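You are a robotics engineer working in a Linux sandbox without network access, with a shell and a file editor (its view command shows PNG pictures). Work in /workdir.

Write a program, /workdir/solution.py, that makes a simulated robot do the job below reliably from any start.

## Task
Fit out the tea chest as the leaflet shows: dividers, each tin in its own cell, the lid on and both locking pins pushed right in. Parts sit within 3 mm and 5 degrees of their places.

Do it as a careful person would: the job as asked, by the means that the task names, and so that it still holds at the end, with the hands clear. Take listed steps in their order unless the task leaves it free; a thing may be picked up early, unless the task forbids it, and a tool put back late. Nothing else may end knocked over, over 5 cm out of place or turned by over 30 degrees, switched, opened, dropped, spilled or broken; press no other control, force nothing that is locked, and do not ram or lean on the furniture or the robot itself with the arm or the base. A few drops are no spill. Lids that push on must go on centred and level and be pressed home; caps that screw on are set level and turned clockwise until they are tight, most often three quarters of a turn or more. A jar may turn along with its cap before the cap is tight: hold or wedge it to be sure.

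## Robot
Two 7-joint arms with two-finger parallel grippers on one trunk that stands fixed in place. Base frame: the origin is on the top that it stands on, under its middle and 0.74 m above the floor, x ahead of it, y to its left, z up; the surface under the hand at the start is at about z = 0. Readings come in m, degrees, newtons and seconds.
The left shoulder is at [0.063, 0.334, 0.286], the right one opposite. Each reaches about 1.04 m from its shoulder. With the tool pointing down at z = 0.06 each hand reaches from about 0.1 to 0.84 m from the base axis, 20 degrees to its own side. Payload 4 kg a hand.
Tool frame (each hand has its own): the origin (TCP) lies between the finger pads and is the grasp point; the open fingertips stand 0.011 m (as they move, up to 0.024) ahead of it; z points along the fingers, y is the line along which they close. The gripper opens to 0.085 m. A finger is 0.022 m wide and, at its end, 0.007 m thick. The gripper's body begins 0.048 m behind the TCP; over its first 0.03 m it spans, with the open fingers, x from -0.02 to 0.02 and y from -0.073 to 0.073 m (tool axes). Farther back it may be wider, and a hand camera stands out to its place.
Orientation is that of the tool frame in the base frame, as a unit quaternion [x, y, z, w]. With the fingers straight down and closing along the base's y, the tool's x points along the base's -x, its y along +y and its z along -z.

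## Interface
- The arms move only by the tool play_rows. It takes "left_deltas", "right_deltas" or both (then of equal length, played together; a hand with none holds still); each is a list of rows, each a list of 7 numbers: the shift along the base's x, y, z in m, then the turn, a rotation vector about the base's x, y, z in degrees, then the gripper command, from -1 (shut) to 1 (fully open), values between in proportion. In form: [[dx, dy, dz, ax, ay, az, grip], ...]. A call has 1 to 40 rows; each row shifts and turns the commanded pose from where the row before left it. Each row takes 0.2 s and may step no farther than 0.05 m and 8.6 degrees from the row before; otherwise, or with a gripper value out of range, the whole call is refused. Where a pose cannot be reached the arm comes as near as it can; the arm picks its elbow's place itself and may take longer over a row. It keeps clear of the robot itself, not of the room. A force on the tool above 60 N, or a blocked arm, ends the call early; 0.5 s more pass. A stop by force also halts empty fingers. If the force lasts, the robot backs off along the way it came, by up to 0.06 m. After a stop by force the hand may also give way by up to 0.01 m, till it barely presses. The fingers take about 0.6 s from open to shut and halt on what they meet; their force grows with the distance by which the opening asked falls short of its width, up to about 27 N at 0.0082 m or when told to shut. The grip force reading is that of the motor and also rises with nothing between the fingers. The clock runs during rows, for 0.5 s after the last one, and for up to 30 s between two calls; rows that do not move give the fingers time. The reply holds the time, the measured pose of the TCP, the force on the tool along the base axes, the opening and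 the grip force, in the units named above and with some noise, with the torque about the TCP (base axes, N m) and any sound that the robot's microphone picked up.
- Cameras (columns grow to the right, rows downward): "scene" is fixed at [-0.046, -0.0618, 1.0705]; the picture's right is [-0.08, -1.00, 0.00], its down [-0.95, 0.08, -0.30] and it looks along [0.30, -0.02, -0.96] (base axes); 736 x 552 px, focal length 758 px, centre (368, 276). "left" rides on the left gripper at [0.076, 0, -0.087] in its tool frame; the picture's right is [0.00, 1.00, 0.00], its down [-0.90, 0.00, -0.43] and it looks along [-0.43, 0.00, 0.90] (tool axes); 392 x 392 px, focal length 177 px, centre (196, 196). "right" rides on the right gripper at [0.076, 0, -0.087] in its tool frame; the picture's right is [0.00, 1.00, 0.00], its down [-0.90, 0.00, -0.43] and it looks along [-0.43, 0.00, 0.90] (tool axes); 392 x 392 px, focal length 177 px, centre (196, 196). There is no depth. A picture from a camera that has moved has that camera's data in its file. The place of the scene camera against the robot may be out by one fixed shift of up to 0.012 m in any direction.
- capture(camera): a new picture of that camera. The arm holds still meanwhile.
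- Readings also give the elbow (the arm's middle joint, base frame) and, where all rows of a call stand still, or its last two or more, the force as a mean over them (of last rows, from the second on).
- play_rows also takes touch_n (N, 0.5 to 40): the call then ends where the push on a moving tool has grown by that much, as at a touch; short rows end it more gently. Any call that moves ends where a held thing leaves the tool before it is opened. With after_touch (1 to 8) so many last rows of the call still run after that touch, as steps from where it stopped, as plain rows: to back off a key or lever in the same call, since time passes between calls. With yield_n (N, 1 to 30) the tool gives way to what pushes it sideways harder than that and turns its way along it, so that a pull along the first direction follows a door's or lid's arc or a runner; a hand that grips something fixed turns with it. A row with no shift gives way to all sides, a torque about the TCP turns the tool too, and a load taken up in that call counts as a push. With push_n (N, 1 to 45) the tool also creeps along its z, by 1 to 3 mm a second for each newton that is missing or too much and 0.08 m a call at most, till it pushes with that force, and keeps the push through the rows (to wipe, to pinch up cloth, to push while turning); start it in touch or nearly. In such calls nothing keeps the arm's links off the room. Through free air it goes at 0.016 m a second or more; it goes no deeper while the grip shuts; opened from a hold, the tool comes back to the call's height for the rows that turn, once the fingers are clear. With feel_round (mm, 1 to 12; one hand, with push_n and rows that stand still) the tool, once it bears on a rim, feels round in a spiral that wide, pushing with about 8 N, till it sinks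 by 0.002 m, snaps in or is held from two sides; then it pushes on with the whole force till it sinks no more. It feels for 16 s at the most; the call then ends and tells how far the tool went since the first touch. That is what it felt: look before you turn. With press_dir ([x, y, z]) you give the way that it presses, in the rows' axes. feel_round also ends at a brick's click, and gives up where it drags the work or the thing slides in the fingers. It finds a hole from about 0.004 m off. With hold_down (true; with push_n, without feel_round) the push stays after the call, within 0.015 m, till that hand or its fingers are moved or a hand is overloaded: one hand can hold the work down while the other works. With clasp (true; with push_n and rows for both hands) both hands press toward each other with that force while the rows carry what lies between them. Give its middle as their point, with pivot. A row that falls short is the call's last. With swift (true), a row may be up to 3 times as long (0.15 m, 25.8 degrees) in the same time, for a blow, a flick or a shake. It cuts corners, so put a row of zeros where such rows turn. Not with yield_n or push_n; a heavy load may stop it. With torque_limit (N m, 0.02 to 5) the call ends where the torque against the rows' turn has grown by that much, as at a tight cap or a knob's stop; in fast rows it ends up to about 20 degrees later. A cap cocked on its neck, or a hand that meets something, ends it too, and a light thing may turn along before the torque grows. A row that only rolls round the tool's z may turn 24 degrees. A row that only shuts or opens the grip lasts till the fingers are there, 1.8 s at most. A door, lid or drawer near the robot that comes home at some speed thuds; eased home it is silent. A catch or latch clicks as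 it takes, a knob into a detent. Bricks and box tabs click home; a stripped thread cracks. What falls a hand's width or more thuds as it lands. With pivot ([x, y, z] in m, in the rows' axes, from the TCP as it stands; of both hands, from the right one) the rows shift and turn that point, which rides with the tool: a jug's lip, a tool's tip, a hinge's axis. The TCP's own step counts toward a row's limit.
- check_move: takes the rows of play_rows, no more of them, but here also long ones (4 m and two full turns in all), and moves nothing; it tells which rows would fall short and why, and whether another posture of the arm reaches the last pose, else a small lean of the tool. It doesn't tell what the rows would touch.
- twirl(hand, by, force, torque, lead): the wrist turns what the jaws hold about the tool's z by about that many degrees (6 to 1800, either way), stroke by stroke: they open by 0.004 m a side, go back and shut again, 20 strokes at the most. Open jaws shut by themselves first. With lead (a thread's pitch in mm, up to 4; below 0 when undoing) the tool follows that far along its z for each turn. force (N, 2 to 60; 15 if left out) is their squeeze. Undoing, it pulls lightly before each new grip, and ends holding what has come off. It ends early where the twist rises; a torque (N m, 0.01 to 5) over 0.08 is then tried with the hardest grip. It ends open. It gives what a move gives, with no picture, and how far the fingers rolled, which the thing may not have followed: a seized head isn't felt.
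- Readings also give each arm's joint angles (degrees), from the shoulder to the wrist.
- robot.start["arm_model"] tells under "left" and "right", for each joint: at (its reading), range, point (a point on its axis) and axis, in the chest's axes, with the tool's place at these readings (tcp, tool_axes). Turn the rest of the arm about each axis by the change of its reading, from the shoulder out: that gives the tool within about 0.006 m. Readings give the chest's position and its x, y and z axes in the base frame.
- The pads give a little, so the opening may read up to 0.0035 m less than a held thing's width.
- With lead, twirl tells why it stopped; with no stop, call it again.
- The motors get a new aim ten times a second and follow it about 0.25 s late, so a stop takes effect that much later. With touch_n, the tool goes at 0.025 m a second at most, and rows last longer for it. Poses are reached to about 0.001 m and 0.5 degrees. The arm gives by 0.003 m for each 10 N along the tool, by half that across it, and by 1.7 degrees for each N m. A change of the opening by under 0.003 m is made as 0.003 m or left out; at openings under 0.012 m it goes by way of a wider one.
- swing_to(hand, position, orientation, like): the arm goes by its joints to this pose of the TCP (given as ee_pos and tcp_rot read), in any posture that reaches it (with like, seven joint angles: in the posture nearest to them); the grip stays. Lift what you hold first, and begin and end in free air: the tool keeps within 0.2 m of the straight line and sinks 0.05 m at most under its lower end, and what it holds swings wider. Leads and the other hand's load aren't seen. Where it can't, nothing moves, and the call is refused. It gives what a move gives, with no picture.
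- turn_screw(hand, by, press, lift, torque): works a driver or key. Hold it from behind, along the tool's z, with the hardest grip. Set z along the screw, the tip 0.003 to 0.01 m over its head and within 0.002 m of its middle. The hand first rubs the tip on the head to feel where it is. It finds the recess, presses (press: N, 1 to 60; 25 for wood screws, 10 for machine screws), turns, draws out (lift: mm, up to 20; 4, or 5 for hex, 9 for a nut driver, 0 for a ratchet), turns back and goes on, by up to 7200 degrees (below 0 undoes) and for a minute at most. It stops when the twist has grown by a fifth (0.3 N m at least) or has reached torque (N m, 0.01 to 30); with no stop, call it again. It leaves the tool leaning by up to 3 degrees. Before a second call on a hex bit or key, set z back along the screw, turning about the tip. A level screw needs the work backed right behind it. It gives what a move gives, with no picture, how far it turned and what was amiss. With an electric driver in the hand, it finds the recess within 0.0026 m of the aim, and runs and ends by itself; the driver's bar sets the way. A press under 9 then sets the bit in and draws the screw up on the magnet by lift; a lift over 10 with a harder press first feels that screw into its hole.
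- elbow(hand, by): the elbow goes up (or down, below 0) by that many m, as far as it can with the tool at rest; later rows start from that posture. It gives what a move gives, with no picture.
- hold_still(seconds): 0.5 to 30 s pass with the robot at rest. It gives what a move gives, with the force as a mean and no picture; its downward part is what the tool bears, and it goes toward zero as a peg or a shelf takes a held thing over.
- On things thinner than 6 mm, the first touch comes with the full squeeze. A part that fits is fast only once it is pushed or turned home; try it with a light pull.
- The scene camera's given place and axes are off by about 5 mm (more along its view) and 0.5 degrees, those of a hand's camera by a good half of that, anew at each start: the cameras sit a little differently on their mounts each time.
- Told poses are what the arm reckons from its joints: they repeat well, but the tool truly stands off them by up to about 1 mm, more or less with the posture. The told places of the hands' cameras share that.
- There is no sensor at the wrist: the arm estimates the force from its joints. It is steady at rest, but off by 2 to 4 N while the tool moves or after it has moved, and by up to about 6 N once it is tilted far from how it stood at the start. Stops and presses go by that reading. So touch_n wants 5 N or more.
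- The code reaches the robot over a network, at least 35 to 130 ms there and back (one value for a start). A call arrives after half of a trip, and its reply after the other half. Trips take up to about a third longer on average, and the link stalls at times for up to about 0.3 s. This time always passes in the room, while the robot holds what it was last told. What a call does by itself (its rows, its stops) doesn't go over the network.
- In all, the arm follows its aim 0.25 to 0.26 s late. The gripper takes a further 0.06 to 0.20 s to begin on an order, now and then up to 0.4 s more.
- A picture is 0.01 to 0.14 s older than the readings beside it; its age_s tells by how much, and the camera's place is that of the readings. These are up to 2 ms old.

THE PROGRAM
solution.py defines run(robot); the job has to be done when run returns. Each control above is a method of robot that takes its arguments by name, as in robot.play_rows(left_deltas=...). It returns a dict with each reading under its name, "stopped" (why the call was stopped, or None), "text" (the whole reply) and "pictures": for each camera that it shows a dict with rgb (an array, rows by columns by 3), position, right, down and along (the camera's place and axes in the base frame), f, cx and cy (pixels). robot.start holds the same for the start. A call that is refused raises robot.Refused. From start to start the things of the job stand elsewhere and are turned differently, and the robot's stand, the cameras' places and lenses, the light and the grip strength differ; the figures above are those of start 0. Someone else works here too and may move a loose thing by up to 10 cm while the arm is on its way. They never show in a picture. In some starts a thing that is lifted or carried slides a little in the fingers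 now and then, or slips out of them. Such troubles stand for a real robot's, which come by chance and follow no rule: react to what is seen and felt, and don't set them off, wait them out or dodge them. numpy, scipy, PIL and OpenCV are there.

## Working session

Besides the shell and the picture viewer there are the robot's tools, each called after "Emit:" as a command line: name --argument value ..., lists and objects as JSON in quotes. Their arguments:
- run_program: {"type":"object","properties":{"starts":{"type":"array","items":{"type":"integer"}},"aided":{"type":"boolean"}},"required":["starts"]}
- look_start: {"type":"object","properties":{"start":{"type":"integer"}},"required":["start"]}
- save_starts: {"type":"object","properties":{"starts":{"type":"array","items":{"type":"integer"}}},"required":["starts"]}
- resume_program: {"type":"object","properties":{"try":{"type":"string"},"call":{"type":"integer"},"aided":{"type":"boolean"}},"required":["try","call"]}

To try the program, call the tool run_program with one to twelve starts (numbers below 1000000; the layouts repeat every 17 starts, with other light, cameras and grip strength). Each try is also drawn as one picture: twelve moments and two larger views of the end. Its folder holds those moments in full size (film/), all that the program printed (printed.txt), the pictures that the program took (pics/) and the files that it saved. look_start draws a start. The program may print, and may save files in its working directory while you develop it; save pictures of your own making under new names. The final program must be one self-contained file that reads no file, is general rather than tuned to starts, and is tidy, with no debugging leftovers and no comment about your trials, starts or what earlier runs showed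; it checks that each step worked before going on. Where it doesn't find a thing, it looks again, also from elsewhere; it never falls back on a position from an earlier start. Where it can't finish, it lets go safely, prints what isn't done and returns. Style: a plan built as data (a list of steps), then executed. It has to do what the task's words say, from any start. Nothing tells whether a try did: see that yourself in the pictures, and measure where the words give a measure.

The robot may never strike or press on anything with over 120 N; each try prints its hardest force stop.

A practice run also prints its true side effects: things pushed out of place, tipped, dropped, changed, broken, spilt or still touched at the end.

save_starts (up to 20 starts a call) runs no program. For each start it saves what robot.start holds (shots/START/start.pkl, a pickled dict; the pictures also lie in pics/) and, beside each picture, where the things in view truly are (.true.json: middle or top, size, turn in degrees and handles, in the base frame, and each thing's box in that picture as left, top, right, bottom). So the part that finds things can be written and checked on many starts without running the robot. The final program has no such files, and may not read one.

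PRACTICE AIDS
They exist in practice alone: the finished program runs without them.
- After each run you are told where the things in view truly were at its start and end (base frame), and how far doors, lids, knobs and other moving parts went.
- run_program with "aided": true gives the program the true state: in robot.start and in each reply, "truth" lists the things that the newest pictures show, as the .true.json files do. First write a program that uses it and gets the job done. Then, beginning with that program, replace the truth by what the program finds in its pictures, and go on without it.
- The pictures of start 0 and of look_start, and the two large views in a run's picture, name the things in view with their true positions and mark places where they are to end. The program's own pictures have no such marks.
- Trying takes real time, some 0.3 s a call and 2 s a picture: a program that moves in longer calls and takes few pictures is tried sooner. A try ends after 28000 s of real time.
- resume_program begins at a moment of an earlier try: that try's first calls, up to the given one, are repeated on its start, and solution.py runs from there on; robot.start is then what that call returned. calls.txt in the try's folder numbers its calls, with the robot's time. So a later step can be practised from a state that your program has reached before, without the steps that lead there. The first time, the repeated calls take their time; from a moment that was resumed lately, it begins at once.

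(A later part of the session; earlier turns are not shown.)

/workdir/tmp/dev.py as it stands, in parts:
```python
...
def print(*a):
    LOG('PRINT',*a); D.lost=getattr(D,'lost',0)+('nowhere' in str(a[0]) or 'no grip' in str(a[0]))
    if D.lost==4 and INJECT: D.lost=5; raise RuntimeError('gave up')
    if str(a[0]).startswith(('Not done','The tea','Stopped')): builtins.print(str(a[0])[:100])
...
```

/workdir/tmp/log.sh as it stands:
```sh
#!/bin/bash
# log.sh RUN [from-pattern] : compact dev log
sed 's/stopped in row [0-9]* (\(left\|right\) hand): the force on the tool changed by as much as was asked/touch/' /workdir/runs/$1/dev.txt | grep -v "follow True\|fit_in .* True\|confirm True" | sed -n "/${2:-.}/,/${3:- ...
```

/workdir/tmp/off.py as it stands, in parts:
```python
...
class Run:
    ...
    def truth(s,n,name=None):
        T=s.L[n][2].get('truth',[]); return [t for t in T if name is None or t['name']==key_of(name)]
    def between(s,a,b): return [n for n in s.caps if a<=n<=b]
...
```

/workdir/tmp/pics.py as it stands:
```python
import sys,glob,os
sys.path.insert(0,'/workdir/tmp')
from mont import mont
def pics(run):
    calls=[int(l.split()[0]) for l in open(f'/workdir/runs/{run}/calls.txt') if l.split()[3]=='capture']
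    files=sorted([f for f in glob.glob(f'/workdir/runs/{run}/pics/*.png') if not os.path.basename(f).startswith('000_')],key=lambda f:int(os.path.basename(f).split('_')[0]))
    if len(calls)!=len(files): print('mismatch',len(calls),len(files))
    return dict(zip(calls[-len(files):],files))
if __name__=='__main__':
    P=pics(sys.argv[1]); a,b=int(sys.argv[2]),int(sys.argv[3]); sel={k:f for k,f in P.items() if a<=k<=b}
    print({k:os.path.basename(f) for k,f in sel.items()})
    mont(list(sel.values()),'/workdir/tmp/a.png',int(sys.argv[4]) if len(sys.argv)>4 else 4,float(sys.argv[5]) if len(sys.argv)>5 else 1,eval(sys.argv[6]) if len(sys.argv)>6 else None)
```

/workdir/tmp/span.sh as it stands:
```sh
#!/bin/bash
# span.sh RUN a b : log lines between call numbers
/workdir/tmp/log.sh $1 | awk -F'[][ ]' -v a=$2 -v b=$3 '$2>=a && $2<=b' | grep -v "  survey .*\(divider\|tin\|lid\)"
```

Emit:
run_program --starts '[20,22,23,25,27,28,32,33]' --aided true

```text
start 20: the program ran to its end; ended at 3335 s after 1578 calls; force stops 0; side effects: none; picture: runs/017_start20/film.png
truly, at the start (base frame, m): long divider middle [0.27, -0.424, 0.029], turned -91.0 degrees; short divider middle [0.36, -0.427, 0.029], turned -91.0 degrees; long divider middle [0.315, -0.426, 0.029], turned -91.0 degrees; short divider middle [0.405, -0.428, 0.029], turned -91.0 degrees; red tea tin middle [0.436, -0.571, 0.041], turned -91.0 degrees; blue tea tin middle [0.324, 0.005, 0.041], turned -90.0 degrees; yellow tea tin middle [0.338, -0.592, 0.041], turned -73.0 degrees; green tea tin middle [0.231, 0.042, 0.041], turned -90.0 degrees; black tea tin middle [0.059, -0.512, 0.032], turned -38.0 degrees; orange tea tin middle [0.09, 0.02, 0.032], turned 120.0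 degrees; purple tea tin middle [0.476, 0.005, 0.041], turned -94.0 degrees; white tea tin middle [0.166, 0.174, 0.019], turned -76.0 degrees; pink tea tin middle [0.389, 0.005, 0.041], turned -90.0 degrees; chest lid middle [0.394, 0.15, 0.044], turned -90.0 degrees; locking pin middle [0.46, -0.397, 0.019], turned 89.0 degrees; locking pin middle [0.459, -0.455, 0.019], turned -91.0 degrees
truly, at the end (base frame, m): chest lid middle [0.334, -0.176, 0.075], turned 90.0 degrees; locking pin middle [0.334, -0.08, 0.048], turned 90.0 degrees; locking pin middle [0.341, 0.055, 0.023], turned -74.0 degrees; tea chest middle [0.334, -0.175, 0.029], turned -90.0 degrees; cutting board middle [0.364, -0.472, 0.011], turned -91.0 degrees
", line 2251, in fit_in
    print(f"{part.name}: {trouble}")
    ~~~~~^^^^^^^^^^^^^^^^^^^^^^^^^^^
  File "solution.py", line 2404, in print
    if D.lost==4 and INJECT: D.lost=5; raise RuntimeError('gave up')
                                       ^^^^^^^^^^^^^^^^^^^^^^^^^^^^^
RuntimeError: gave up

calls 1578 t 3335 cpu 375 rss 387 real 3026

start 22: the program ran to its end; ended at 1034 s after 433 calls; force stops 0; side effects: none; picture: runs/017_start22/film.png
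truly, at the start (base frame, m): long divider middle [0.251, -0.105, 0.029], turned -88.0 degrees; short divider middle [0.341, -0.102, 0.029], turned -88.0 degrees; long divider middle [0.296, -0.104, 0.029], turned -88.0 degrees; short divider middle [0.386, -0.1, 0.029], turned -88.0 degrees; red tea tin middle [0.441, -0.187, 0.041], turned 32.0 degrees; blue tea tin middle [0.332, 0.326, 0.041], turned -91.0 degrees; yellow tea tin middle [0.332, -0.227, 0.041], turned 143.0 degrees; green tea tin middle [0.267, 0.346, 0.041], turned -91.0 degrees; black tea tin middle [0.239, -0.247, 0.041], turned -53.0 degrees; orange tea tin middle [0.159, 0.334, 0.032], turned 20.0 degrees; purple tea tin middle [0.464, 0.282, 0.038], turned 117.0 degrees; white tea tin middle [0.094, 0.473, 0.032], turned 101.0 degrees; pink tea tin middle [0.397, 0.325, 0.041], turned -91.0 degrees; chest lid middle [0.403, 0.47, 0.044], turned -91.0 degrees; locking pin middle [0.44, -0.066, 0.019], turned 92.0 degrees; locking pin middle [0.442, -0.124, 0.019], turned -88.0 degrees
truly, at the end (base frame, m): long divider middle [0.384, 0.01, 0.002], turned 1.0 degrees; short divider middle [0.341, -0.102, 0.029], turned -88.0 degrees; long divider middle [0.356, 0.124, 0.03], turned -90.0 degrees; short divider middle [0.386, -0.1, 0.029], turned -88.0 degrees; red tea tin middle [0.441, -0.188, 0.041], turned 31.0 degrees; blue tea tin middle [0.332, 0.326, 0.041], turned -91.0 degrees; yellow tea tin middle [0.332, -0.228, 0.041], turned 142.0 degrees; green tea tin middle [0.267, 0.346, 0.041], turned -91.0 degrees; black tea tin middle [0.239, -0.247, 0.041], turned -53.0 degrees; orange tea tin middle [0.159, 0.334, 0.032], turned 20.0 degrees; purple tea tin middle [0.464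, 0.282, 0.038], turned 117.0 degrees; white tea tin middle [0.094, 0.473, 0.032], turned 101.0 degrees; pink tea tin middle [0.397, 0.325, 0.041], turned -91.0 degrees; chest lid middle [0.403, 0.47, 0.044], turned -91.0 degrees; locking pin middle [0.44, -0.067, 0.019], turned 92.0 degrees; locking pin middle [0.442, -0.124, 0.019], turned -88.0 degrees
Not done: front long divider, left short divider, right short divider, red tin, yellow tin, blue tin
calls 432 t 1034 cpu 115 rss 341 real 1148

start 23: the program ran to its end; ended at 2504 s after 1158 calls; force stops 0; side effects: none; picture: runs/017_start23/film.png
truly, at the start (base frame, m): long divider middle [0.236, -0.125, 0.029], turned -86.0 degrees; short divider middle [0.325, -0.12, 0.029], turned -86.0 degrees; long divider middle [0.281, -0.122, 0.029], turned -86.0 degrees; short divider middle [0.37, -0.117, 0.029], turned -86.0 degrees; red tea tin middle [0.464, -0.31, 0.037], turned -74.0 degrees; blue tea tin middle [0.294, 0.308, 0.041], turned -171.0 degrees; yellow tea tin middle [0.334, -0.262, 0.041], turned -86.0 degrees; green tea tin middle [0.167, 0.291, 0.019], turned 109.0 degrees; black tea tin middle [0.232, -0.263, 0.041], turned 114.0 degrees; orange tea tin middle [0.21, 0.407, 0.038], turned 25.0 degrees; purple tea tin middle [0.461, 0.286, 0.041], turned 31.0 degrees; white tea tin middle [0.241, 0.594, 0.032], turned 59.0 degrees; pink tea tin middle [0.389, 0.305, 0.041], turned -90.0 degrees; chest lid middle [0.397, 0.537, 0.044], turned -96.0 degrees; locking pin middle [0.423, -0.082, 0.019], turned 94.0 degrees; locking pin middle [0.427, -0.139, 0.019], turned -86.0 degrees
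truly, at the end (base frame, m): chest lid middle [0.334, 0.126, 0.075], turned -90.0 degrees; locking pin middle [0.335, 0.03, 0.048], turned -89.0 degrees; locking pin middle [0.334, 0.221, 0.048], turned 90.0 degrees
The tea chest is fitted out.
calls 1157 t 2504 cpu 268 rss 392 real 2416

start 25: the program ran to its end; ended at 4082 s after 1817 calls; force stops 0; side effects: none; picture: runs/017_start25/film.png
truly, at the start (base frame, m): long divider middle [0.163, -0.311, 0.029], turned -92.0 degrees; short divider middle [0.253, -0.313, 0.029], turned -92.0 degrees; long divider middle [0.208, -0.312, 0.029], turned -92.0 degrees; short divider middle [0.298, -0.315, 0.029], turned -92.0 degrees; red tea tin middle [0.364, -0.399, 0.041], turned 33.0 degrees; blue tea tin middle [0.224, 0.105, 0.041], turned -90.0 degrees; yellow tea tin middle [0.221, -0.491, 0.041], turned -88.0 degrees; green tea tin middle [0.146, 0.126, 0.041], turned -169.0 degrees; black tea tin middle [0.156, -0.438, 0.041], turned -146.0 degrees; orange tea tin middle [0.067, 0.221, 0.019], turned -80.0 degrees; purple tea tin middle [0.405, 0.112, 0.034], turned -70.0 degrees; white tea tin middle [0.001, 0.211, 0.032], turned -22.0 degrees; pink tea tin middle [0.294, 0.047, 0.035], turned 179.0 degrees; chest lid middle [0.294, 0.25, 0.044], turned -90.0 degrees; locking pin middle [0.354, -0.285, 0.019], turned 88.0 degrees; locking pin middle [0.352, -0.342, 0.019], turned -92.0 degrees
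truly, at the end (base frame, m): long divider middle [0.262, -0.073, 0.03], turned -91.0 degrees; short divider middle [0.24, -0.045, 0.048], turned -1.0 degrees; long divider middle [0.217, -0.073, 0.03], turned 89.0 degrees; short divider middle [0.306, -0.383, 0.019], turned -91.0 degrees; red tea tin middle [0.355, -0.43, 0.041], turned 38.0 degrees; blue tea tin middle [0.224, 0.105, 0.041], turned -90.0 degrees; yellow tea tin middle [0.197, -0.507, 0.041], turned -93.0 degrees; green tea tin middle [0.146, 0.126, 0.041], turned -169.0 degrees; black tea tin middle [0.137, -0.45, 0.041], turned -151.0 degrees; orange tea tin middle [0.067, 0.221, 0.019], turned -80.0 degrees; purple tea tin middle [0.405, 0.112, 0.034], turned -70.0 degrees; white tea tin middle [0.001, 0.211, 0.032], turned -22.0 degrees; pink tea tin middle [0.294, 0.05, 0.035], turned -179.0 degrees; chest lid middle [0.294, 0.25, 0.044], turned -90.0 degrees; locking pin middle [0.346, -0.313, 0.019], turned 84.0 degrees; locking pin middle [0.34, -0.37, 0.019], turned -96.0 degrees
Not done: right short divider, red tin, yellow tin, blue tin, green tin, orange tin, black tin, purp
calls 1814 t 4082 cpu 288 rss 319 real 4265

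start 27: the program ran to its end; ended at 3709 s after 1573 calls; force stops 0; side effects: none; picture: runs/017_start27/film.png
truly, at the start (base frame, m): long divider middle [0.268, -0.092, 0.029], turned -92.0 degrees; short divider middle [0.358, -0.095, 0.029], turned -92.0 degrees; long divider middle [0.313, -0.093, 0.029], turned -92.0 degrees; short divider middle [0.403, -0.097, 0.029], turned -92.0 degrees; red tea tin middle [0.45, -0.204, 0.041], turned 169.0 degrees; blue tea tin middle [0.324, 0.305, 0.041], turned -90.0 degrees; yellow tea tin middle [0.353, -0.238, 0.041], turned -92.0 degrees; green tea tin middle [0.23, 0.321, 0.041], turned 149.0 degrees; black tea tin middle [0.091, -0.205, 0.032], turned 167.0 degrees; orange tea tin middle [0.268, 0.405, 0.041], turned 14.0 degrees; purple tea tin middle [0.454, 0.305, 0.041], turned -90.0 degrees; white tea tin middle [0.205, 0.501, 0.036], turned 174.0 degrees; pink tea tin middle [0.389, 0.305, 0.041], turned -90.0 degrees; chest lid middle [0.394, 0.45, 0.044], turned -90.0 degrees; locking pin middle [0.46, -0.067, 0.019], turned 88.0 degrees; locking pin middle [0.457, -0.125, 0.019], turned -92.0 degrees
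truly, at the end (base frame, m): chest lid middle [0.331, 0.13, 0.075], turned -93.0 degrees; locking pin middle [0.373, -0.035, 0.015], turned 1.0 degrees
Not done: right pin, left pin
calls 1572 t 3709 cpu 565 rss 396 real 3498

start 28: the program ran to its end; ended at 1909 s after 962 calls; force stops 0; side effects: none; picture: runs/017_start28/film.png
truly, at the start (base frame, m): long divider middle [0.241, -0.197, 0.029], turned -90.0 degrees; short divider middle [0.331, -0.198, 0.029], turned -90.0 degrees; long divider middle [0.286, -0.198, 0.029], turned -90.0 degrees; short divider middle [0.376, -0.198, 0.029], turned -90.0 degrees; red tea tin middle [0.427, -0.314, 0.041], turned 99.0 degrees; blue tea tin middle [0.324, 0.205, 0.041], turned -90.0 degrees; yellow tea tin middle [0.331, -0.325, 0.041], turned -130.0 degrees; green tea tin middle [0.167, 0.245, 0.032], turned 92.0 degrees; black tea tin middle [0.241, -0.326, 0.041], turned 127.0 degrees; orange tea tin middle [0.197, 0.345, 0.032], turned -32.0 degrees; purple tea tin middle [0.476, 0.202, 0.041], turned -62.0 degrees; white tea tin middle [0.257, 0.459, 0.038], turned 121.0 degrees; pink tea tin middle [0.389, 0.205, 0.041], turned -90.0 degrees; chest lid middle [0.408, 0.383, 0.044], turned -112.0 degrees; locking pin middle [0.431, -0.167, 0.019], turned 90.0 degrees; locking pin middle [0.43, -0.224, 0.019], turned -90.0 degrees
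truly, at the end (base frame, m): chest lid middle [0.334, 0.026, 0.075], turned -90.0 degrees; locking pin middle [0.333, 0.121, 0.048], turned 90.0 degrees
The tea chest is fitted out.
calls 961 t 1909 cpu 140 rss 329 real 1888

start 32: the program ran to its end; ended at 1112 s after 451 calls; force stops 0; side effects: none; picture: runs/017_start32/film.png
truly, at the start (base frame, m): long divider middle [0.218, -0.375, 0.029], turned -86.0 degrees; short divider middle [0.307, -0.369, 0.029], turned -86.0 degrees; long divider middle [0.263, -0.372, 0.029], turned -86.0 degrees; short divider middle [0.352, -0.366, 0.029], turned -86.0 degrees; red tea tin middle [0.448, -0.59, 0.019], turned -144.0 degrees; blue tea tin middle [0.275, 0.045, 0.041], turned -91.0 degrees; yellow tea tin middle [0.344, -0.518, 0.041], turned 90.0 degrees; green tea tin middle [0.133, 0.097, 0.019], turned -124.0 degrees; black tea tin middle [0.069, -0.438, 0.032], turned 50.0 degrees; orange tea tin middle [0.101, 0.146, 0.032], turned -128.0 degrees; purple tea tin middle [0.405, 0.042, 0.041], turned -91.0 degrees; white tea tin middle [0.166, 0.341, 0.032], turned 2.0 degrees; pink tea tin middle [0.34, 0.043, 0.041], turned -91.0 degrees; chest lid middle [0.348, 0.188, 0.044], turned -91.0 degrees; locking pin middle [0.405, -0.33, 0.019], turned 94.0 degrees; locking pin middle [0.409, -0.388, 0.019], turned -86.0 degrees
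truly, at the end (base frame, m): long divider middle [0.306, -0.125, 0.03], turned -90.0 degrees; short divider middle [0.309, -0.369, 0.029], turned -86.0 degrees; long divider middle [0.367, -0.01, 0.002], turned 180.0 degrees; short divider middle [0.352, -0.366, 0.029], turned -86.0 degrees; red tea tin middle [0.448, -0.59, 0.019], turned -144.0 degrees; blue tea tin middle [0.275, 0.045, 0.041], turned -91.0 degrees; yellow tea tin middle [0.344, -0.518, 0.041], turned 90.0 degrees; green tea tin middle [0.133, 0.097, 0.019], turned -124.0 degrees; black tea tin middle [0.069, -0.438, 0.032], turned 50.0 degrees; orange tea tin middle [0.101, 0.146, 0.032], turned -128.0 degrees; purple tea tin middle [0.405, 0.043, 0.041], turned -90.0 degrees; white tea tin middle [0.166, 0.341, 0.032], turned 2.0 degrees; pink tea tin middle [0.34, 0.043, 0.041], turned -91.0 degrees; chest lid middle [0.348, 0.188, 0.044], turned -91.0 degrees; locking pin middle [0.405, -0.33, 0.019], turned 94.0 degrees; locking pin middle [0.409, -0.388, 0.019], turned -86.0 degrees
Not done: front long divider, left short divider, right short divider, red tin, yellow tin, blue tin
calls 451 t 1112 cpu 101 rss 330 real 1190

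start 33: the program ran to its end; ended at 2060 s after 1057 calls; force stops 0; side effects: none; picture: runs/017_start33/film.png
truly, at the start (base frame, m): long divider middle [0.237, -0.411, 0.029], turned -89.0 degrees; short divider middle [0.327, -0.41, 0.029], turned -89.0 degrees; long divider middle [0.282, -0.41, 0.029], turned -89.0 degrees; short divider middle [0.372, -0.409, 0.029], turned -89.0 degrees; red tea tin middle [0.421, -0.575, 0.041], turned 120.0 degrees; blue tea tin middle [0.333, -0.044, 0.038], turned -103.0 degrees; yellow tea tin middle [0.309, -0.587, 0.041], turned 179.0 degrees; green tea tin middle [0.131, 0.042, 0.032], turned -127.0 degrees; black tea tin middle [0.182, -0.514, 0.035], turned 79.0 degrees; orange tea tin middle [0.145, 0.116, 0.032], turned -13.0 degrees; purple tea tin middle [0.484, 0.02, 0.041], turned 81.0 degrees; white tea tin middle [0.137, 0.212, 0.032], turned -98.0 degrees; pink tea tin middle [0.409, 0.01, 0.041], turned -92.0 degrees; chest lid middle [0.419, 0.155, 0.044], turned -92.0 degrees; locking pin middle [0.427, -0.376, 0.019], turned 91.0 degrees; locking pin middle [0.428, -0.434, 0.019], turned -89.0 degrees
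truly, at the end (base frame, m): chest lid middle [0.335, -0.175, 0.075], turned -90.0 degrees; locking pin middle [0.335, -0.271, 0.048], turned -90.0 degrees
The tea chest is fitted out.
calls 1057 t 2060 cpu 159 rss 382 real 1957
```

```bash
cd /workdir/tmp; sed -i 's/\[:330\]/[:520]/' t6.py; python3 t6.py 017_start{20,22,23,25,27,28,32,33}
```

```text
## 017_start20 chest [ 333.3 -174.7    0. ]
  67 back long : DROP@81[342,-182,37]t90 > HO > OK
  176 left short : DROP@192[359,-426,54]t1 > OK
  233 right short : DROP@257? > OK
  296 yellow tin : DROP@312[375,-526,41]t0 > OK
  344 blue tin : DROP@363[378,-175,42]t0 > OK
  372 green tin : DROP@388[231,42,65]t0 > OK
  544 white tin : aside > no longer where it > aside > OK
  653 left pin : DROP@670[514,-389,6]t117 > aside > DROP@721[336,-42,14]t90 > aside > fingers shut to 18.0 > OK
  815 right pin : no two views of > aside > fingers shut to 18.4 > aside > no longer where it > aside > fingertips did not find > aside > fingers shut to 18.4 > aside > fingertips did not find > aside > fingers shut to 17.5 > aside > DROP@1066[341,55,23]t90 > nowhere to be seen > no two views of > nowhere to be seen*3
## 017_start22 chest [334.7 125.    0. ] y0
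  67 back long : DROP@94[355,127,53]t21 > OK
  132 front long : DROP@149[294,121,37]t90 > drag > HO > DROP@192[367,2,7]t73 > drag > HO > fingers shut to 30.8 > drag > HO > fingers shut to 30.8 > drag > HO > fingers shut to 30.8 > drag > HO > fingers shut to 32.0 > drag*7 > FAIL > front long divider, left
## 017_start23 chest [333.3 124.7   0. ] y-
  65 back long : DROP@80[281,-122,54]t0 > OK
  198 right short : DROP@215[320,-39,17]t98 > HO > OK
  312 yellow tin : SLIP@330[394,-250,28]t90 > aside > DROP@350[169,-187,19]t90 > aside*2 > OK
  468 green tin : aside*2 > OK
  553 orange tin : aside > DROP@568[499,184,19]t90 > aside*2 > SLIP@616[214,5,24]t90 > aside > OK
  831 left pin : DROP@849[437,264,6]t104 > no grip reaches it > aside > fingers shut to 17.5 > aside > fingers shut to 17.9 > aside*2 > DROP@1005[370,160,89]t29 > OK
  1051 right pin : DROP@1070[242,-47,15]t81 > aside > OK
  1150 right pin : OK > PRINT The tea chest
## 017_start25 chest [233.2 -75.8   0. ] y0
  69 back long : HO > DROP@87[236,-263,41]t0 > HO > OK
  154 front long : DROP@172[207,-312,54]t1 > HO > OK
  261 left short : DROP@283[235,-47,49]t1 > caught*5 > it does not go > HO > fingers shut to 30.8 > HO > fingers shut to 30.8 > HO > fingers shut to 30.8 > HO > DROP@492[354,-11,36]t100 > HO > fingers shut to 31.2 > HO > caught*5 > it does not go > caught*5 > it does not go > caught*5 > it does not go > caught*5 > it does not go > caught*5 > it does not go > caught*4 > SLIP@1139[240,-44,48]t4 > press > OK
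  1169 right short : DROP@1186[297,-315,55]t2 > DROP@1212[298,-316,55]t1 > caught*5 > it does not go > caught*5 > it does not go > caught*5 > it does not go > caught*5 > it does not go > drag*12 > FAIL > right short divider, red
## 017_start27 chest [333.7 125.    0. ] y0
  69 back long : DROP@86[314,-93,55]t0 > OK
  95 front long : DROP@114[331,114,38]t91 > HO > OK
  179 left short : DROP@199[318,157,56]t89 > HO > OK
  265 right short : DROP@285[360,14,13]t54 > drag*3 > HO > fingers shut to 21.1 > HO > caught*2 > OK
  516 yellow tin : DROP@536[311,-196,66]t0 > OK
  569 blue tin : DROP@591[375,129,42]t0 > OK
  701 purple tin : DROP@714[455,306,65]t0 > OK
  801 lid : DROP@815[394,448,69]t0 > DROP@835[403,376,44]t0 > OK
  878 left pin : DROP@898[475,66,6]t179 > OK
  941 right pin : DROP@961[393,-33,15]t3 > aside > fingers shut to 18.5 > aside > fingers shut to 18.5 > aside*4 > fingers shut to 18.5 > aside > fingers shut to 17.8 > aside > no grip reaches it > aside > no grip reaches it*2 > aside*2 > FAIL > right pin, left pin
## 017_start28 chest [333.5  25.4   0. ] y-
  66 back long : DROP@83[356,18,54]t18 > OK
  205 right short : DROP@223[345,-116,15]t106 > HO > DROP@247[379,-6,57]t85 > HO > OK
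  440 orange tin : DROP@459[189,346,32]t0 > OK
  518 black tin : no two views of*2 > OK
  737 left pin : DROP@755[480,-37,6]t29 > aside > OK
  828 right pin : DROP@848[427,-119,15]t177 > DROP@875[334,-92,6]t180 > aside > OK
  953 right pin : OK > PRINT The tea chest
## 017_start32 chest [ 283.5 -124.4    0. ]
  69 back long : DROP@88[268,-251,20]t0 > DROP@111[268,-251,45]t0 > OK
  153 front long : DROP@175[273,-311,22]t88 > HO > DROP@222[363,-9,2]t90 > drag*16 > FAIL > front long divider, left
## 017_start33 chest [ 333.8 -175.3    0. ]
  182 right short : DROP@205[335,-203,74]t1 > DROP@230? > OK
  240 red tin : SLIP@256[418,-580,41]t0 > DROP@274[505,-328,34]t64 > aside > OK
  460 black tin : aside > DROP@475[188,-510,32]t0 > DROP@496[337,-309,31]t77 > aside > no longer where it > aside > no longer where it > aside > no longer where it > aside > OK
  626 pink tin : SLIP@641[346,-27,26]t82 > DROP@663[300,-179,82]t128 > aside > SLIP@748[353,-205,105]t0 > OK
  853 left pin : DROP@873[334,-62,6]t0 > aside > fingers shut to 18.5 > OK
  937 right pin : DROP@959[334,-289,6]t1 > fingertips did not find*2 > OK
  1050 right pin : OK > PRINT The tea chest
```

```bash
cd /workdir; W=170 tmp/span.sh 017_start32 222 275 | cut -c1-175; echo; W=170 tmp/span.sh 017_start22 192 262 | cut -c1-175;  grep flat runs/017_start{22,32}/dev.txt
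```

```text
[222 473s c38] INJECTED DROP [360.8   0.4 247.6] y-0.4 t46.4
[223 474s c38]    SOUND ['heard: thud']
[224 476s c38] RECOVER Slipped('it slipped out of the fingers')
[226 479s c38] PRINT front long divider: it slipped out of the fingers
[231 489s c39] locate [362.6  -7.6   3.7] y-1.3 t91.8 2 views merit 0.45 | truth d=[-0.4  1.4  1.7] y179.0 t90
[231 489s c40] choose right cost 5.3 tilts 0/0 w0 open0 drop0 home=False [332.6  -7.6   3.7] y-1.3 t91.8 
[231 489s c40] DRAG [-30.  -0.   0.] at [-0.2 26.8 -0.8]
[236 510s c40]    stop: touch [363.1  -7.3  29.2] F [0.4, -0.2, 1.4] touch 6
[245 530s c41] locate [336.9  -7.1   2.8] y-1.4 t90.0 2 views merit 0.57 | truth d=[-0.1  0.9  0.8] y179.0 t90
[245 530s c43] choose right cost 4.5 tilts 0/0 w0 open0 drop0 home=False [366.5 -12.2   2.8] y-1.4 t90.0 
[245 530s c43] DRAG [29.6 -5.2  0. ] at [-0.  26.8  0. ]
[250 552s c43]    stop: touch [337.6  -7.7  29. ] F [-0.5, -0.4, 2.7] touch 6
[259 572s c44] locate [362.1  -8.8   2.9] y-1.6 t90.0 2 views merit 0.49 | truth d=[0.1 1.2 0.9] y179.0 t90
[259 572s c45] choose left cost 6.1 tilts 0/0 w0 open0 drop0 home=False [332.1  -8.9   2.9] y-1.6 t90.0 
[259 572s c45] DRAG [-30.  -0.   0.] at [-0.  26.8  0. ]
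[265 590s c46]    stop: touch [362.4  -9.2  28.5] F [-2.0, 0.0, 1.8] touch 6
[274 610s c47] locate [337.2  -9.7   4.4] y-1.0 t85.6 2 views merit 0.50 | truth d=[0.2 1.3 2.4] y179.0 t90
[274 610s c48] choose right cost 5.1 tilts 0/0 w0 open0 drop0 home=False [367.2  -9.6   4.4] y-1.0 t85.6 
[274 610s c48] DRAG [30.  0.  0.] at [-0.2 26.7  2.1]

[192 404s c44] INJECTED DROP [359.6   0.2 219.4] y179.9 t45.1
[194 408s c44] RECOVER Slipped('it slipped out of the fingers')
[198 413s c44] PRINT front long divider: it slipped out of the fingers
[204 427s c45] locate [367.7   2.7   9.7] y-177.9 t68.2 2 views merit 0.44 | truth d=[0.7 0.7 2.7] y2.0 t73
[204 427s c47] choose right cost 5.7 tilts 0/0 w0 open0 drop0 home=False [415.   11.2   9.7] y-177.9 t68.2 
[204 427s c47] DRAG [47.3  8.5  0. ] at [  0.  -24.9  10. ]
[209 449s c47]    stop: touch [368.    2.6  36.8] F [0.0, 0.3, 3.1] touch 6
[217 465s c49] locate [392.4   9.8   7.8] y-177.9 t74.4 2 views merit 0.39 | truth d=[ 0.4 -0.2  1.8] y2.0 t77
[217 465s c51] choose left cost 1.1 tilts 16/45 w40 open58 drop0 home=False [360.   0. 220.] y180.0 t45.0 HANDOVER
[225 483s c51]    stop: touch [446.7  17.2  27.5] F [-0.9, -1.0, 2.6] touch 6
[228 487s c51] RECOVER Setback('the fingers shut to 30.8 mm on it')
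[231 491s c51] PRINT front long divider: the fingers shut to 30.8 mm on it
[236 498s c52] locate [392.9   8.6   9. ] y2.1 t71.3 2 views merit 0.41 | truth d=[0.9 0.6 3. ] y2.0 t76
[236 498s c53] choose right cost 5.5 tilts 0/0 w0 open0 drop0 home=False [422.4  13.9   9. ] y2.1 t71.3 
[236 498s c53] DRAG [29.5  5.3  0. ] at [-0.1 25.4  8.6]
[242 521s c54]    stop: touch [392.5   8.4  35.1] F [-1.3, 1.4, 1.0] touch 6
[250 539s c55] locate [397.1   9.9   7.5] y2.1 t75.3 2 views merit 0.39 | truth d=[ 0.1 -0.1  1.5] y2.0 t77
[250 539s c57] choose right cost 1.8 tilts 15/45 w40 open58 drop0 home=False [360.   0. 220.] y180.0 t45.0 HANDOVER
[259 571s c58]    stop: touch [452.9  17.   26.3] F [0.1, 0.5, 2.1] touch 6
[261 574s c58]    stop: stopped in row 2 (right hand): the held thing left the tool [453.3  18.9  30.6] F [0.4, 1.3, 1.1] touch None
[262 576s c58] RECOVER Setback('the fingers shut to 30.8 mm on it')
runs/017_start22/dev.txt:[67 134s c25]   flat ['[364.2 430.4 -10.5] y-0.5', '[ 349.4 -146.5  -10.5] y-177.7']
runs/017_start32/dev.txt:[69 153s c22]   flat ['[306.7 150.2 -10.5] y-1.2', '[ 315.3 -412.7  -10.6] y-176.2']
```

```bash
cd /workdir; W=170 tmp/span.sh 017_start27 961 1130 | cut -c1-165; grep flat runs/017_start27/dev.txt | head -1; echo; W=170 tmp/span.sh 017_start33 873 915 | cut -c1-165
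```

```text
[961 2082s c168] INJECTED DROP [386.  -34.9 112. ] y6.1 t0.0
[963 2086s c168] RECOVER Slipped('it slipped out of the fingers')
[965 2089s c168] PRINT right pin: it slipped out of the fingers
[971 2104s c169] locate [391.8 -33.1  16.5] y0.3 t0.0 2 views merit 0.45 | truth d=[-0.2 -0.1  1.5] y0.0 t3
[971 2104s c177] choose right cost 6.0 tilts 25/25 w27 open34 drop0 home=False [172.4  79.    4.5] y-89.7 t0.0 
[979 2134s c177]    stop: touch [393.8 -22.2  36.9] F [0.1, 0.1, -0.3] touch 6
[982 2138s c177] RECOVER Setback('the fingers shut to 18.5 mm on it')
[985 2142s c177] PRINT right pin: the fingers shut to 18.5 mm on it
[996 2162s c179] locate [388.2 -33.9  16.6] y6.1 t0.0 2 views merit 0.44 | truth d=[-0.8  0.2  1.6] y6.0 t0
[996 2162s c190] choose NONE
[996 2162s c190] MAKE ROOM
[1021 2236s c193]   chest moved [1.1 0.5] 0.1 10 views
[1021 2236s c197]   survey right pin None
[1021 2236s c197]   flat ['[356.  409.2 -10.7] y0.1', '[ 361.8 -142.5  -10.5] y178.3']
[1045 2283s c200]   chest moved [ 1.1 -1.2] -0.1 10 views
[1045 2283s c204]   survey right pin [387.6 -34.3  17.8] y6.7 t0.0
[1045 2283s c204]   flat ['[356.6 409.  -10.6] y0.0', '[ 361.3 -142.9  -10.6] y178.3']
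[1050 2297s c205] locate [388.  -33.1  19. ] y6.9 t0.0 2 views merit 0.32 | truth d=[-1.   1.1  4. ] y6.0 t0
[1050 2297s c211] choose left cost 5.3 tilts 25/25 w27 open34 drop0 home=False [ 382.4 -221.    13.5] y51.9 t0.0 
[1060 2322s c211]    stop: touch [389.5 -23.8  40.7] F [-0.4, 0.8, 2.3] touch 6
[1063 2326s c211] RECOVER Setback('the fingers shut to 18.5 mm on it')
[1066 2330s c211] PRINT right pin: the fingers shut to 18.5 mm on it
[1068 2336s c212] REFUSED swing_to it found no way there; nothing moved
[1074 2346s c213] locate [380.6 -33.2  15.7] y5.3 t0.0 2 views merit 0.33 | truth d=[-0.4 -0.1  0.7] y2.0 t0
[1074 2346s c223] choose NONE
[1074 2346s c223] MAKE ROOM
[1103 2424s c230]   survey right pin [380.5 -33.3  17.6] y5.1 t0.0
[1103 2424s c230]   flat ['[356.8 409.8 -10.6] y179.9', '[ 362.1 -142.4  -10.5] y-1.6']
[1103 2424s c238] choose right cost 6.8 tilts 25/25 w27 open34 drop0 home=False [ 382.4 -221.    13.5] y5.1 t0.0 
[1108 2445s c239] locate [380.6 -33.4  14.4] y1.8 t0.0 2 views merit 0.37 | truth d=[-0.4 -0.4 -0.6] y2.0 t0
[1108 2445s c249] choose NONE
[1108 2445s c249] MAKE ROOM
[69 140s c28]   flat ['[356.3 409.8 -10.5] y-0.5', '[ 362.8 -140.7  -10.6] y177.6']

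[873 1724s c139] INJECTED DROP [334.  -65.4  48.4] y89.9 t0.0
[875 1727s c139] RECOVER Slipped('it slipped out of the fingers')
[878 1731s c139] PRINT left pin: it slipped out of the fingers
[884 1739s c140] locate [329.  -58.5  11.5] y6.5 t0.0 2 views merit 0.20 | truth d=[-4.1  3.6  5.5] y90.0 t0
[884 1739s c145] choose left cost 3.5 tilts 12/12 w27 open34 drop0 home=False [190.5 -15.5   4.5] y96.5 t0.0 
[897 1769s c146] RECOVER Setback('the fingers shut to 18.5 mm on it')
[900 1773s c146] PRINT left pin: the fingers shut to 18.5 mm on it
[905 1786s c147] locate [333.7 -64.    8.2] y107.9 t0.0 2 views merit 0.23 | truth d=[ 2.4 -0.1  2.2] y95.0 t9
[905 1786s c147] choose right cost 1.8 tilts 0/0 w12 open19 drop0 home=True [333.8 -82.7  48.6] y90.1 t0.0 
[913 1801s c147]    stop: touch [329.  -50.7  23.8] F [0.9, -0.4, -2.3] touch 6
[915 1803s c147] grasped gap 11.5 held-nominal [-0.   0.   0.7] | truth d=[-0.7  0.3 -0.1] y110.0 t29
```

```bash
cd /workdir; W=170 tmp/span.sh 017_start25 261 420 | grep -v "stop: touch\|SOUND" | cut -c1-165 | head -42; echo ...; W=170 tmp/span.sh 017_start25 1125 1260 | grep -v "stop: touch\|SOUND" | cut -c1-165 | head -30
```

```text
[261 554s c51]   shortfall -0.9 [ 0.3 -0.5  0. ] [0.  0.  0.2] 
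[261 554s c51] ===== left short divider
[269 569s c52] locate [ 252.7 -314.7   30.5] y88.2 t0.0 2 views merit 0.34 
[269 569s c52] choose left cost 0.3 tilts 0/0 w5 open23 drop0 home=True [234.  -47.1  30. ] y-0.0 t0.0 
[280 590s c53] grasped gap 4.4 held-nominal [-0.1  0.  -0.1] 
[283 595s c54] INJECTED DROP [ 260.4 -260.7  132.3] y64.6 t0.2
[285 598s c54] RECOVER Slipped('it slipped out of the fingers')
[287 601s c54] PRINT left short divider: it slipped out of the fingers
[294 615s c55] locate [ 259.1 -261.1   42.1] y64.1 t0.0 2 views merit 0.49 
[294 615s c55] choose left cost 0.6 tilts 0/0 w5 open23 drop0 home=True [234.  -47.1  30. ] y-0.0 t0.0 
[306 635s c56] grasped gap 4.4 held-nominal [ 0.2  0.  -0.4] 
[318 660s c57]   inspect 2 views d(tool) [-0.3 -0.1 -0.4] [ 0.2  0.4 -0. ] sup 0.35 
[322 667s c57]   stroke False sway 0.0 part-goal [-0.9 -0.  19.4] F [ 0.  -0.3 -0.9] gap 4.4
[330 680s c58]   inspect 2 views d(tool) [-0.3 -0.4  1.9] [ 0.1 -1.9 -0. ] sup 0.40 | truth d=[-0.9 -0.   1.1] y-180.0 t2
[330 680s c58]   chest moved [ 1.1 -0.1] -0.2 2 views
[333 686s c58]   stroke False sway 0.0 part-goal [-0.7  0.1 19.6] F [-0.4  0.1  0.6] gap 4.4
[341 700s c59]   inspect 2 views d(tool) [-0.8 -0.1 -0.4] [ 0.1 -1.7  0.1] sup 0.39 | truth d=[-0.8 -0.8  0.9] y180.0 t2
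[341 700s c59]   chest moved [0.8 0. ] -0.1 2 views
[347 722s c59]   stroke False sway 0.8 part-goal [ 0.  -0.3 19.9] F [-0.4  0.6  0.2] gap 4.4
[357 737s c60]   inspect 2 views d(tool) [-0.1 -0.   0.5] [ 0.  -1.3 -0. ] sup 0.40 | truth d=[-0.8 -0.4  0.1] y180.0 t2
[363 760s c60]   stroke False sway 1.2 part-goal [-0.5 -0.  17.9] F [-0.3  1.   0.3] gap 4.4
[371 776s c61]   inspect 2 views d(tool) [ 0.1  0.  -1.6] [-0.  -3.6  0.1] sup 0.40 | truth d=[-0.7 -0.6  1.4] y180.0 t4
[371 776s c61]   chest moved [ 1.  -0.1] -0.1 2 views
[377 799s c61]   stroke False sway 1.6 part-goal [-0.2  0.  20.8] F [-1.7  1.2  0.9] gap 4.4
[378 801s c61] RECOVER Setback('it does not go in')
[385 815s c62] put_down [ 259.  -262.6   42.2] y64.3 t0.4 | truth d=[ 21.  -15.6  21.2] y-104.0 t93
[385 815s c62] PRINT left short divider: it does not go in
[393 832s c63] locate [ 237.8 -248.    22.6] y76.5 t93.2 2 views merit 0.47 | truth d=[-0.2 -1.   1.6] y-104.0 t93
[393 832s c65] choose left cost 1.6 tilts 15/45 w40 open58 drop0 home=False [360.   0. 220.] y180.0 t45.0 HANDOVER
[408 860s c65] RECOVER Setback('the fingers shut to 30.8 mm on it')
[411 864s c65] PRINT left short divider: the fingers shut to 30.8 mm on it
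[419 882s c67] locate [ 237.5 -246.7   22.4] y76.4 t92.8 2 views merit 0.44 | truth d=[-1.5 -0.7  2.4] y-104.0 t93
[419 882s c68] choose left cost 2.2 tilts 15/45 w40 open58 drop0 home=False [360.   0. 220.] y180.0 t45.0 HANDOVER
...
[1134 2509s c192]   inspect 2 views d(tool) [ 0.1 -0.1  0. ] [ 0.1 -0.3  0. ] sup 0.48 | truth d=[0.4 0.2 1.7] y0.0 t1
[1139 2524s c192]    stop: stopped in row 10 (left hand): the held thing left the tool [239.5 -43.  109.7] F [-1.8, 0.5, -0.8] touch 9
[1139 2524s c192] RECOVER Slipped('it slipped out of the fingers')
[1141 2527s c192] PRINT left short divider: it slipped out of the fingers
[1159 2571s c198] locate [238.9 -44.7  49.1] y-0.0 t4.5 2 views merit 0.50 | truth d=[-1.1 -0.7  1.1] y0.0 t4
[1159 2571s c198]   shortfall 24.3 [-0.7  0.1 19.1] [-1.4 -4.3  0.1] | truth d=[-1.  -0.7  1.2] y0.0 t4
[1159 2571s c198] PRESS
[1169 2605s c199]   chest moved [-0.5 -0.7] -0.0 2 views
[1169 2605s c199]   shortfall -1.8 [ 0.5  0.7 -0. ] [0. 0. 0.] | truth d=[ -0.9  -1.5 -18. ] y0.0 t4
[1169 2605s c199] ===== right short divider
[1173 2611s c200] locate [ 297.1 -315.6   30.4] y88.2 t0.0 2 views merit 0.39 | truth d=[-0.9 -0.6  1.4] y-92.0 t0
[1173 2611s c200] choose left cost 0.6 tilts 0/0 w5 open23 drop0 home=True [ 239.  -100.5   30. ] y-0.2 t0.0 
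[1184 2632s c201] grasped gap 4.4 held-nominal [0.5 0.  0.3] | truth d=[ 0.2 -0.9  1.3] y-92.0 t0
[1186 2635s c201] INJECTED DROP [ 298.6 -315.7  125.4] y88.5 t0.2
[1188 2638s c201] RECOVER Slipped('it slipped out of the fingers')
[1190 2641s c201] PRINT right short divider: it slipped out of the fingers
[1198 2656s c202] locate [ 296.5 -315.4   29.1] y88.3 t0.0 2 views merit 0.39 | truth d=[-1.5 -0.4  0.1] y-92.0 t0
[1198 2656s c203] choose left cost 1.4 tilts 0/0 w5 open23 drop0 home=True [ 239.  -100.5   30. ] y-0.2 t0.0 
[1210 2682s c203] grasped gap 4.8 held-nominal [-0.3  0.  -0.5] | truth d=[ 0.1 -0.3  1.1] y-92.0 t2
[1212 2685s c204] INJECTED DROP [ 296.7 -315.1  125.6] y88.3 t0.3
[1214 2688s c204] RECOVER Slipped('it slipped out of the fingers')
[1216 2691s c204] PRINT right short divider: it slipped out of the fingers
[1225 2707s c205] locate [ 297.3 -315.7   29.1] y88.1 t0.0 2 views merit 0.38 | truth d=[-0.7 -0.7  0.1] y-92.0 t0
[1225 2707s c205] choose left cost 1.9 tilts 15/15 w5 open23 drop0 home=True [ 239.  -100.5   30. ] y-0.2 t0.0 
[1235 2732s c206] grasped gap 4.4 held-nominal [-0.5  0.   0.3] | truth d=[-0.6 -1.1  1.6] y-92.0 t1
[1240 2742s c207]   chest moved [0.6 0.6] 0.1 1 views
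[1250 2761s c207]   inspect 2 views d(tool) [ 0.3 -0.4  1.6] [ 0.2 -0.3  0.1] sup 0.48 | truth d=[-1.8 -0.4 -0.4] y180.0 t0
[1253 2767s c208]   stroke False sway 0.0 part-goal [-0.4 -0.5 19.6] F [-1.9  0.7  0.9] gap 4.4
```

```bash
cd /workdir; W=170 tmp/span.sh 017_start25 60 261 | grep -v "stop: touch\|SOUND" | cut -c1-165 | head -42; cd tmp; python3 - <<'E'
from off import *
R=Run('017_start25')
for n in (0,330,1169): print(n,[(t['centre'],t['yaw'],t.get('tilt')) for t in R.truth(n,'back long divider')])
print(R.between(66,80),R.between(255,265))
E
python3 pics.py 017_start25 68 76 4 1
```

```text
[69 160s c26]   survey left pin [ 351.3 -340.3   20.4] y-92.4 t0.0
[69 160s c26]   survey right pin [ 353.1 -285.9   21. ] y89.6 t0.0
[69 160s c26]   flat ['[253.6 209.2 -10.5] y0.2', '[ 256.3 -358.7  -10.5] y178.2']
[69 160s c26] ===== back long divider
[73 191s c28] locate [ 162.9 -311.6   30.3] y88.2 t0.0 2 views merit 0.26 | truth d=[-0.1 -0.6  1.3] y-92.0 t0
[73 191s c30] choose left cost 1.7 tilts 30/15 w5 open23 drop0 home=False [300.   0. 180.] y90.0 t15.0 HANDOVER
[84 222s c31] grasped gap 4.4 held-nominal [-0.4  0.   0.3] | truth d=[-0.4 -0.6  1.2] y-91.0 t1
[87 227s c31] INJECTED DROP [ 237.3 -215.7  152.7] y88.6 t4.1
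[89 230s c31] RECOVER Slipped('it slipped out of the fingers')
[91 232s c31] PRINT back long divider: it slipped out of the fingers
[102 255s c33] locate [ 234.7 -262.7   42.7] y88.0 t180.0 3 views merit 0.33 | truth d=[-1.3  0.3  1.7] y-92.0 t0
[102 255s c34] choose left cost 2.6 tilts 30/75 w5 open23 drop0 home=False [360.   0. 220.] y90.0 t75.0 HANDOVER
[113 282s c34] grasped gap 4.4 held-nominal [-0.2  0.   0.2] | truth d=[-0.5 -0.   2.1] y-92.0 t0
[121 297s c35]   inspect 2 views d(tool) [-1.9 -0.4  2.1] [ 0.   0.  -0.1] sup 0.38 | truth d=[-0.4 -0.3  0.3] y-90.0 t105
[128 309s c36] grasped gap 4.4 held-nominal [0.3 0.  0.2] | truth d=[-1.  -0.4  0.3] y-91.0 t105
[145 342s c37]   inspect 2 views d(tool) [0.3 0.1 2.1] [-0.  -0.1  0. ] sup 0.49 | truth d=[-1.  -0.5 -2. ] y-90.0 t180
[147 347s c38]   stroke True sway 0.0 part-goal [ 0.7  0.5 -1.8] F [-0.5  0.7  2.1] gap 4.4
[154 360s c38]   shortfall 0.7 [-0.1 -0.5 -0. ] [ 0.   0.  -0.1] | truth d=[-1.9 -1.3  0. ] y-90.0 t180
[154 360s c38] ===== front long divider
[158 365s c40] locate [ 207.8 -313.6   29.1] y88.0 t0.0 2 views merit 0.32 | truth d=[-0.2 -1.6  0.1] y-92.0 t0
[158 365s c40] choose left cost 1.5 tilts 0/0 w5 open23 drop0 home=True [210.1 -75.3  30. ] y90.1 t0.0 
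[170 388s c41] grasped gap 4.4 held-nominal [-0.3  0.  -0.4] | truth d=[ 0.  -1.5  0.7] y-92.0 t1
[172 391s c41] INJECTED DROP [ 208.  -313.5  125. ] y88.1 t0.1
[174 394s c41] RECOVER Slipped('it slipped out of the fingers')
[176 397s c41] PRINT front long divider: it slipped out of the fingers
[184 413s c43] locate [ 207.3 -312.4   30.6] y87.9 t0.0 2 views merit 0.34 | truth d=[-0.7 -0.4  1.6] y-92.0 t0
[184 413s c43] choose left cost 1.7 tilts 15/15 w5 open23 drop0 home=True [210.1 -75.3  30. ] y90.1 t0.0 
[195 435s c44] grasped gap 4.4 held-nominal [0.4 0.  0.1] | truth d=[-0.4 -0.5  1.9] y-92.0 t1
[198 441s c44]    stop: stopped (left hand): the held thing left the tool [213.3 -99.  154.9] F [1.4, -1.2, -0.9] touch None
[198 441s c44] RECOVER Slipped('it slipped out of the fingers')
[200 444s c44] PRINT front long divider: it slipped out of the fingers
[200 444s c45] REFUSED swing_to it found no way there; nothing moved
[208 464s c46] locate [ 193.6 -112.8   39.8] y86.9 t105.6 2 views merit 0.51 | truth d=[-0.4 -2.8 -3.2] y-93.0 t91
[208 464s c47] choose right cost 3.1 tilts 26/45 w40 open58 drop0 home=False [360.   0. 220.] y0.0 t45.0 HANDOVER
[219 486s c48] grasped gap 40.0 held-nominal [-0.1 -1.4  0. ] | truth d=[-0.9 -0.6  0.6] y-94.0 t91
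[228 501s c48]   inspect 2 views d(tool) [ 0.8 -0.5  0.4] [-0.1 -0.1  0.2] sup 0.54 | truth d=[-0.4 -0.5  0.3] y180.0 t45
[236 512s c49] grasped gap 4.8 held-nominal [0.5 0.  0.1] | truth d=[-0.4  0.6  0. ] y180.0 t45
[242 525s c50]   chest moved [1.  0.6] 0.1 1 views
[251 538s c50]   inspect 2 views d(tool) [ 0.8  0.2 -0.4] [ 0.   0.6 -0. ] sup 0.45 | truth d=[ 0.1 -0.7  0.5] y91.0 t1
[254 544s c50]   stroke True sway 0.0 part-goal [ 0.3 -0.6  0.5] F [0.4 2.1 9.2] gap 4.4
[261 554s c51]   shortfall -0.9 [ 0.3 -0.5  0. ] [0.  0.  0.2] 
[261 554s c51] ===== left short divider
0 [([0.163, -0.311, 0.029], -92.0, 0), ([0.208, -0.312, 0.029], -92.0, 0)]
330 [([0.258, -0.074, 0.03], -90.0, 180), ([0.213, -0.075, 0.03], 90.0, 0)]
1169 [([0.263, -0.072, 0.03], -90.0, 180), ([0.217, -0.071, 0.03], 90.0, 0)]
[69, 71, 73, 80] [258, 261]
{69: '086_right.png', 71: '089_right.png', 73: '091_right.png'}
```

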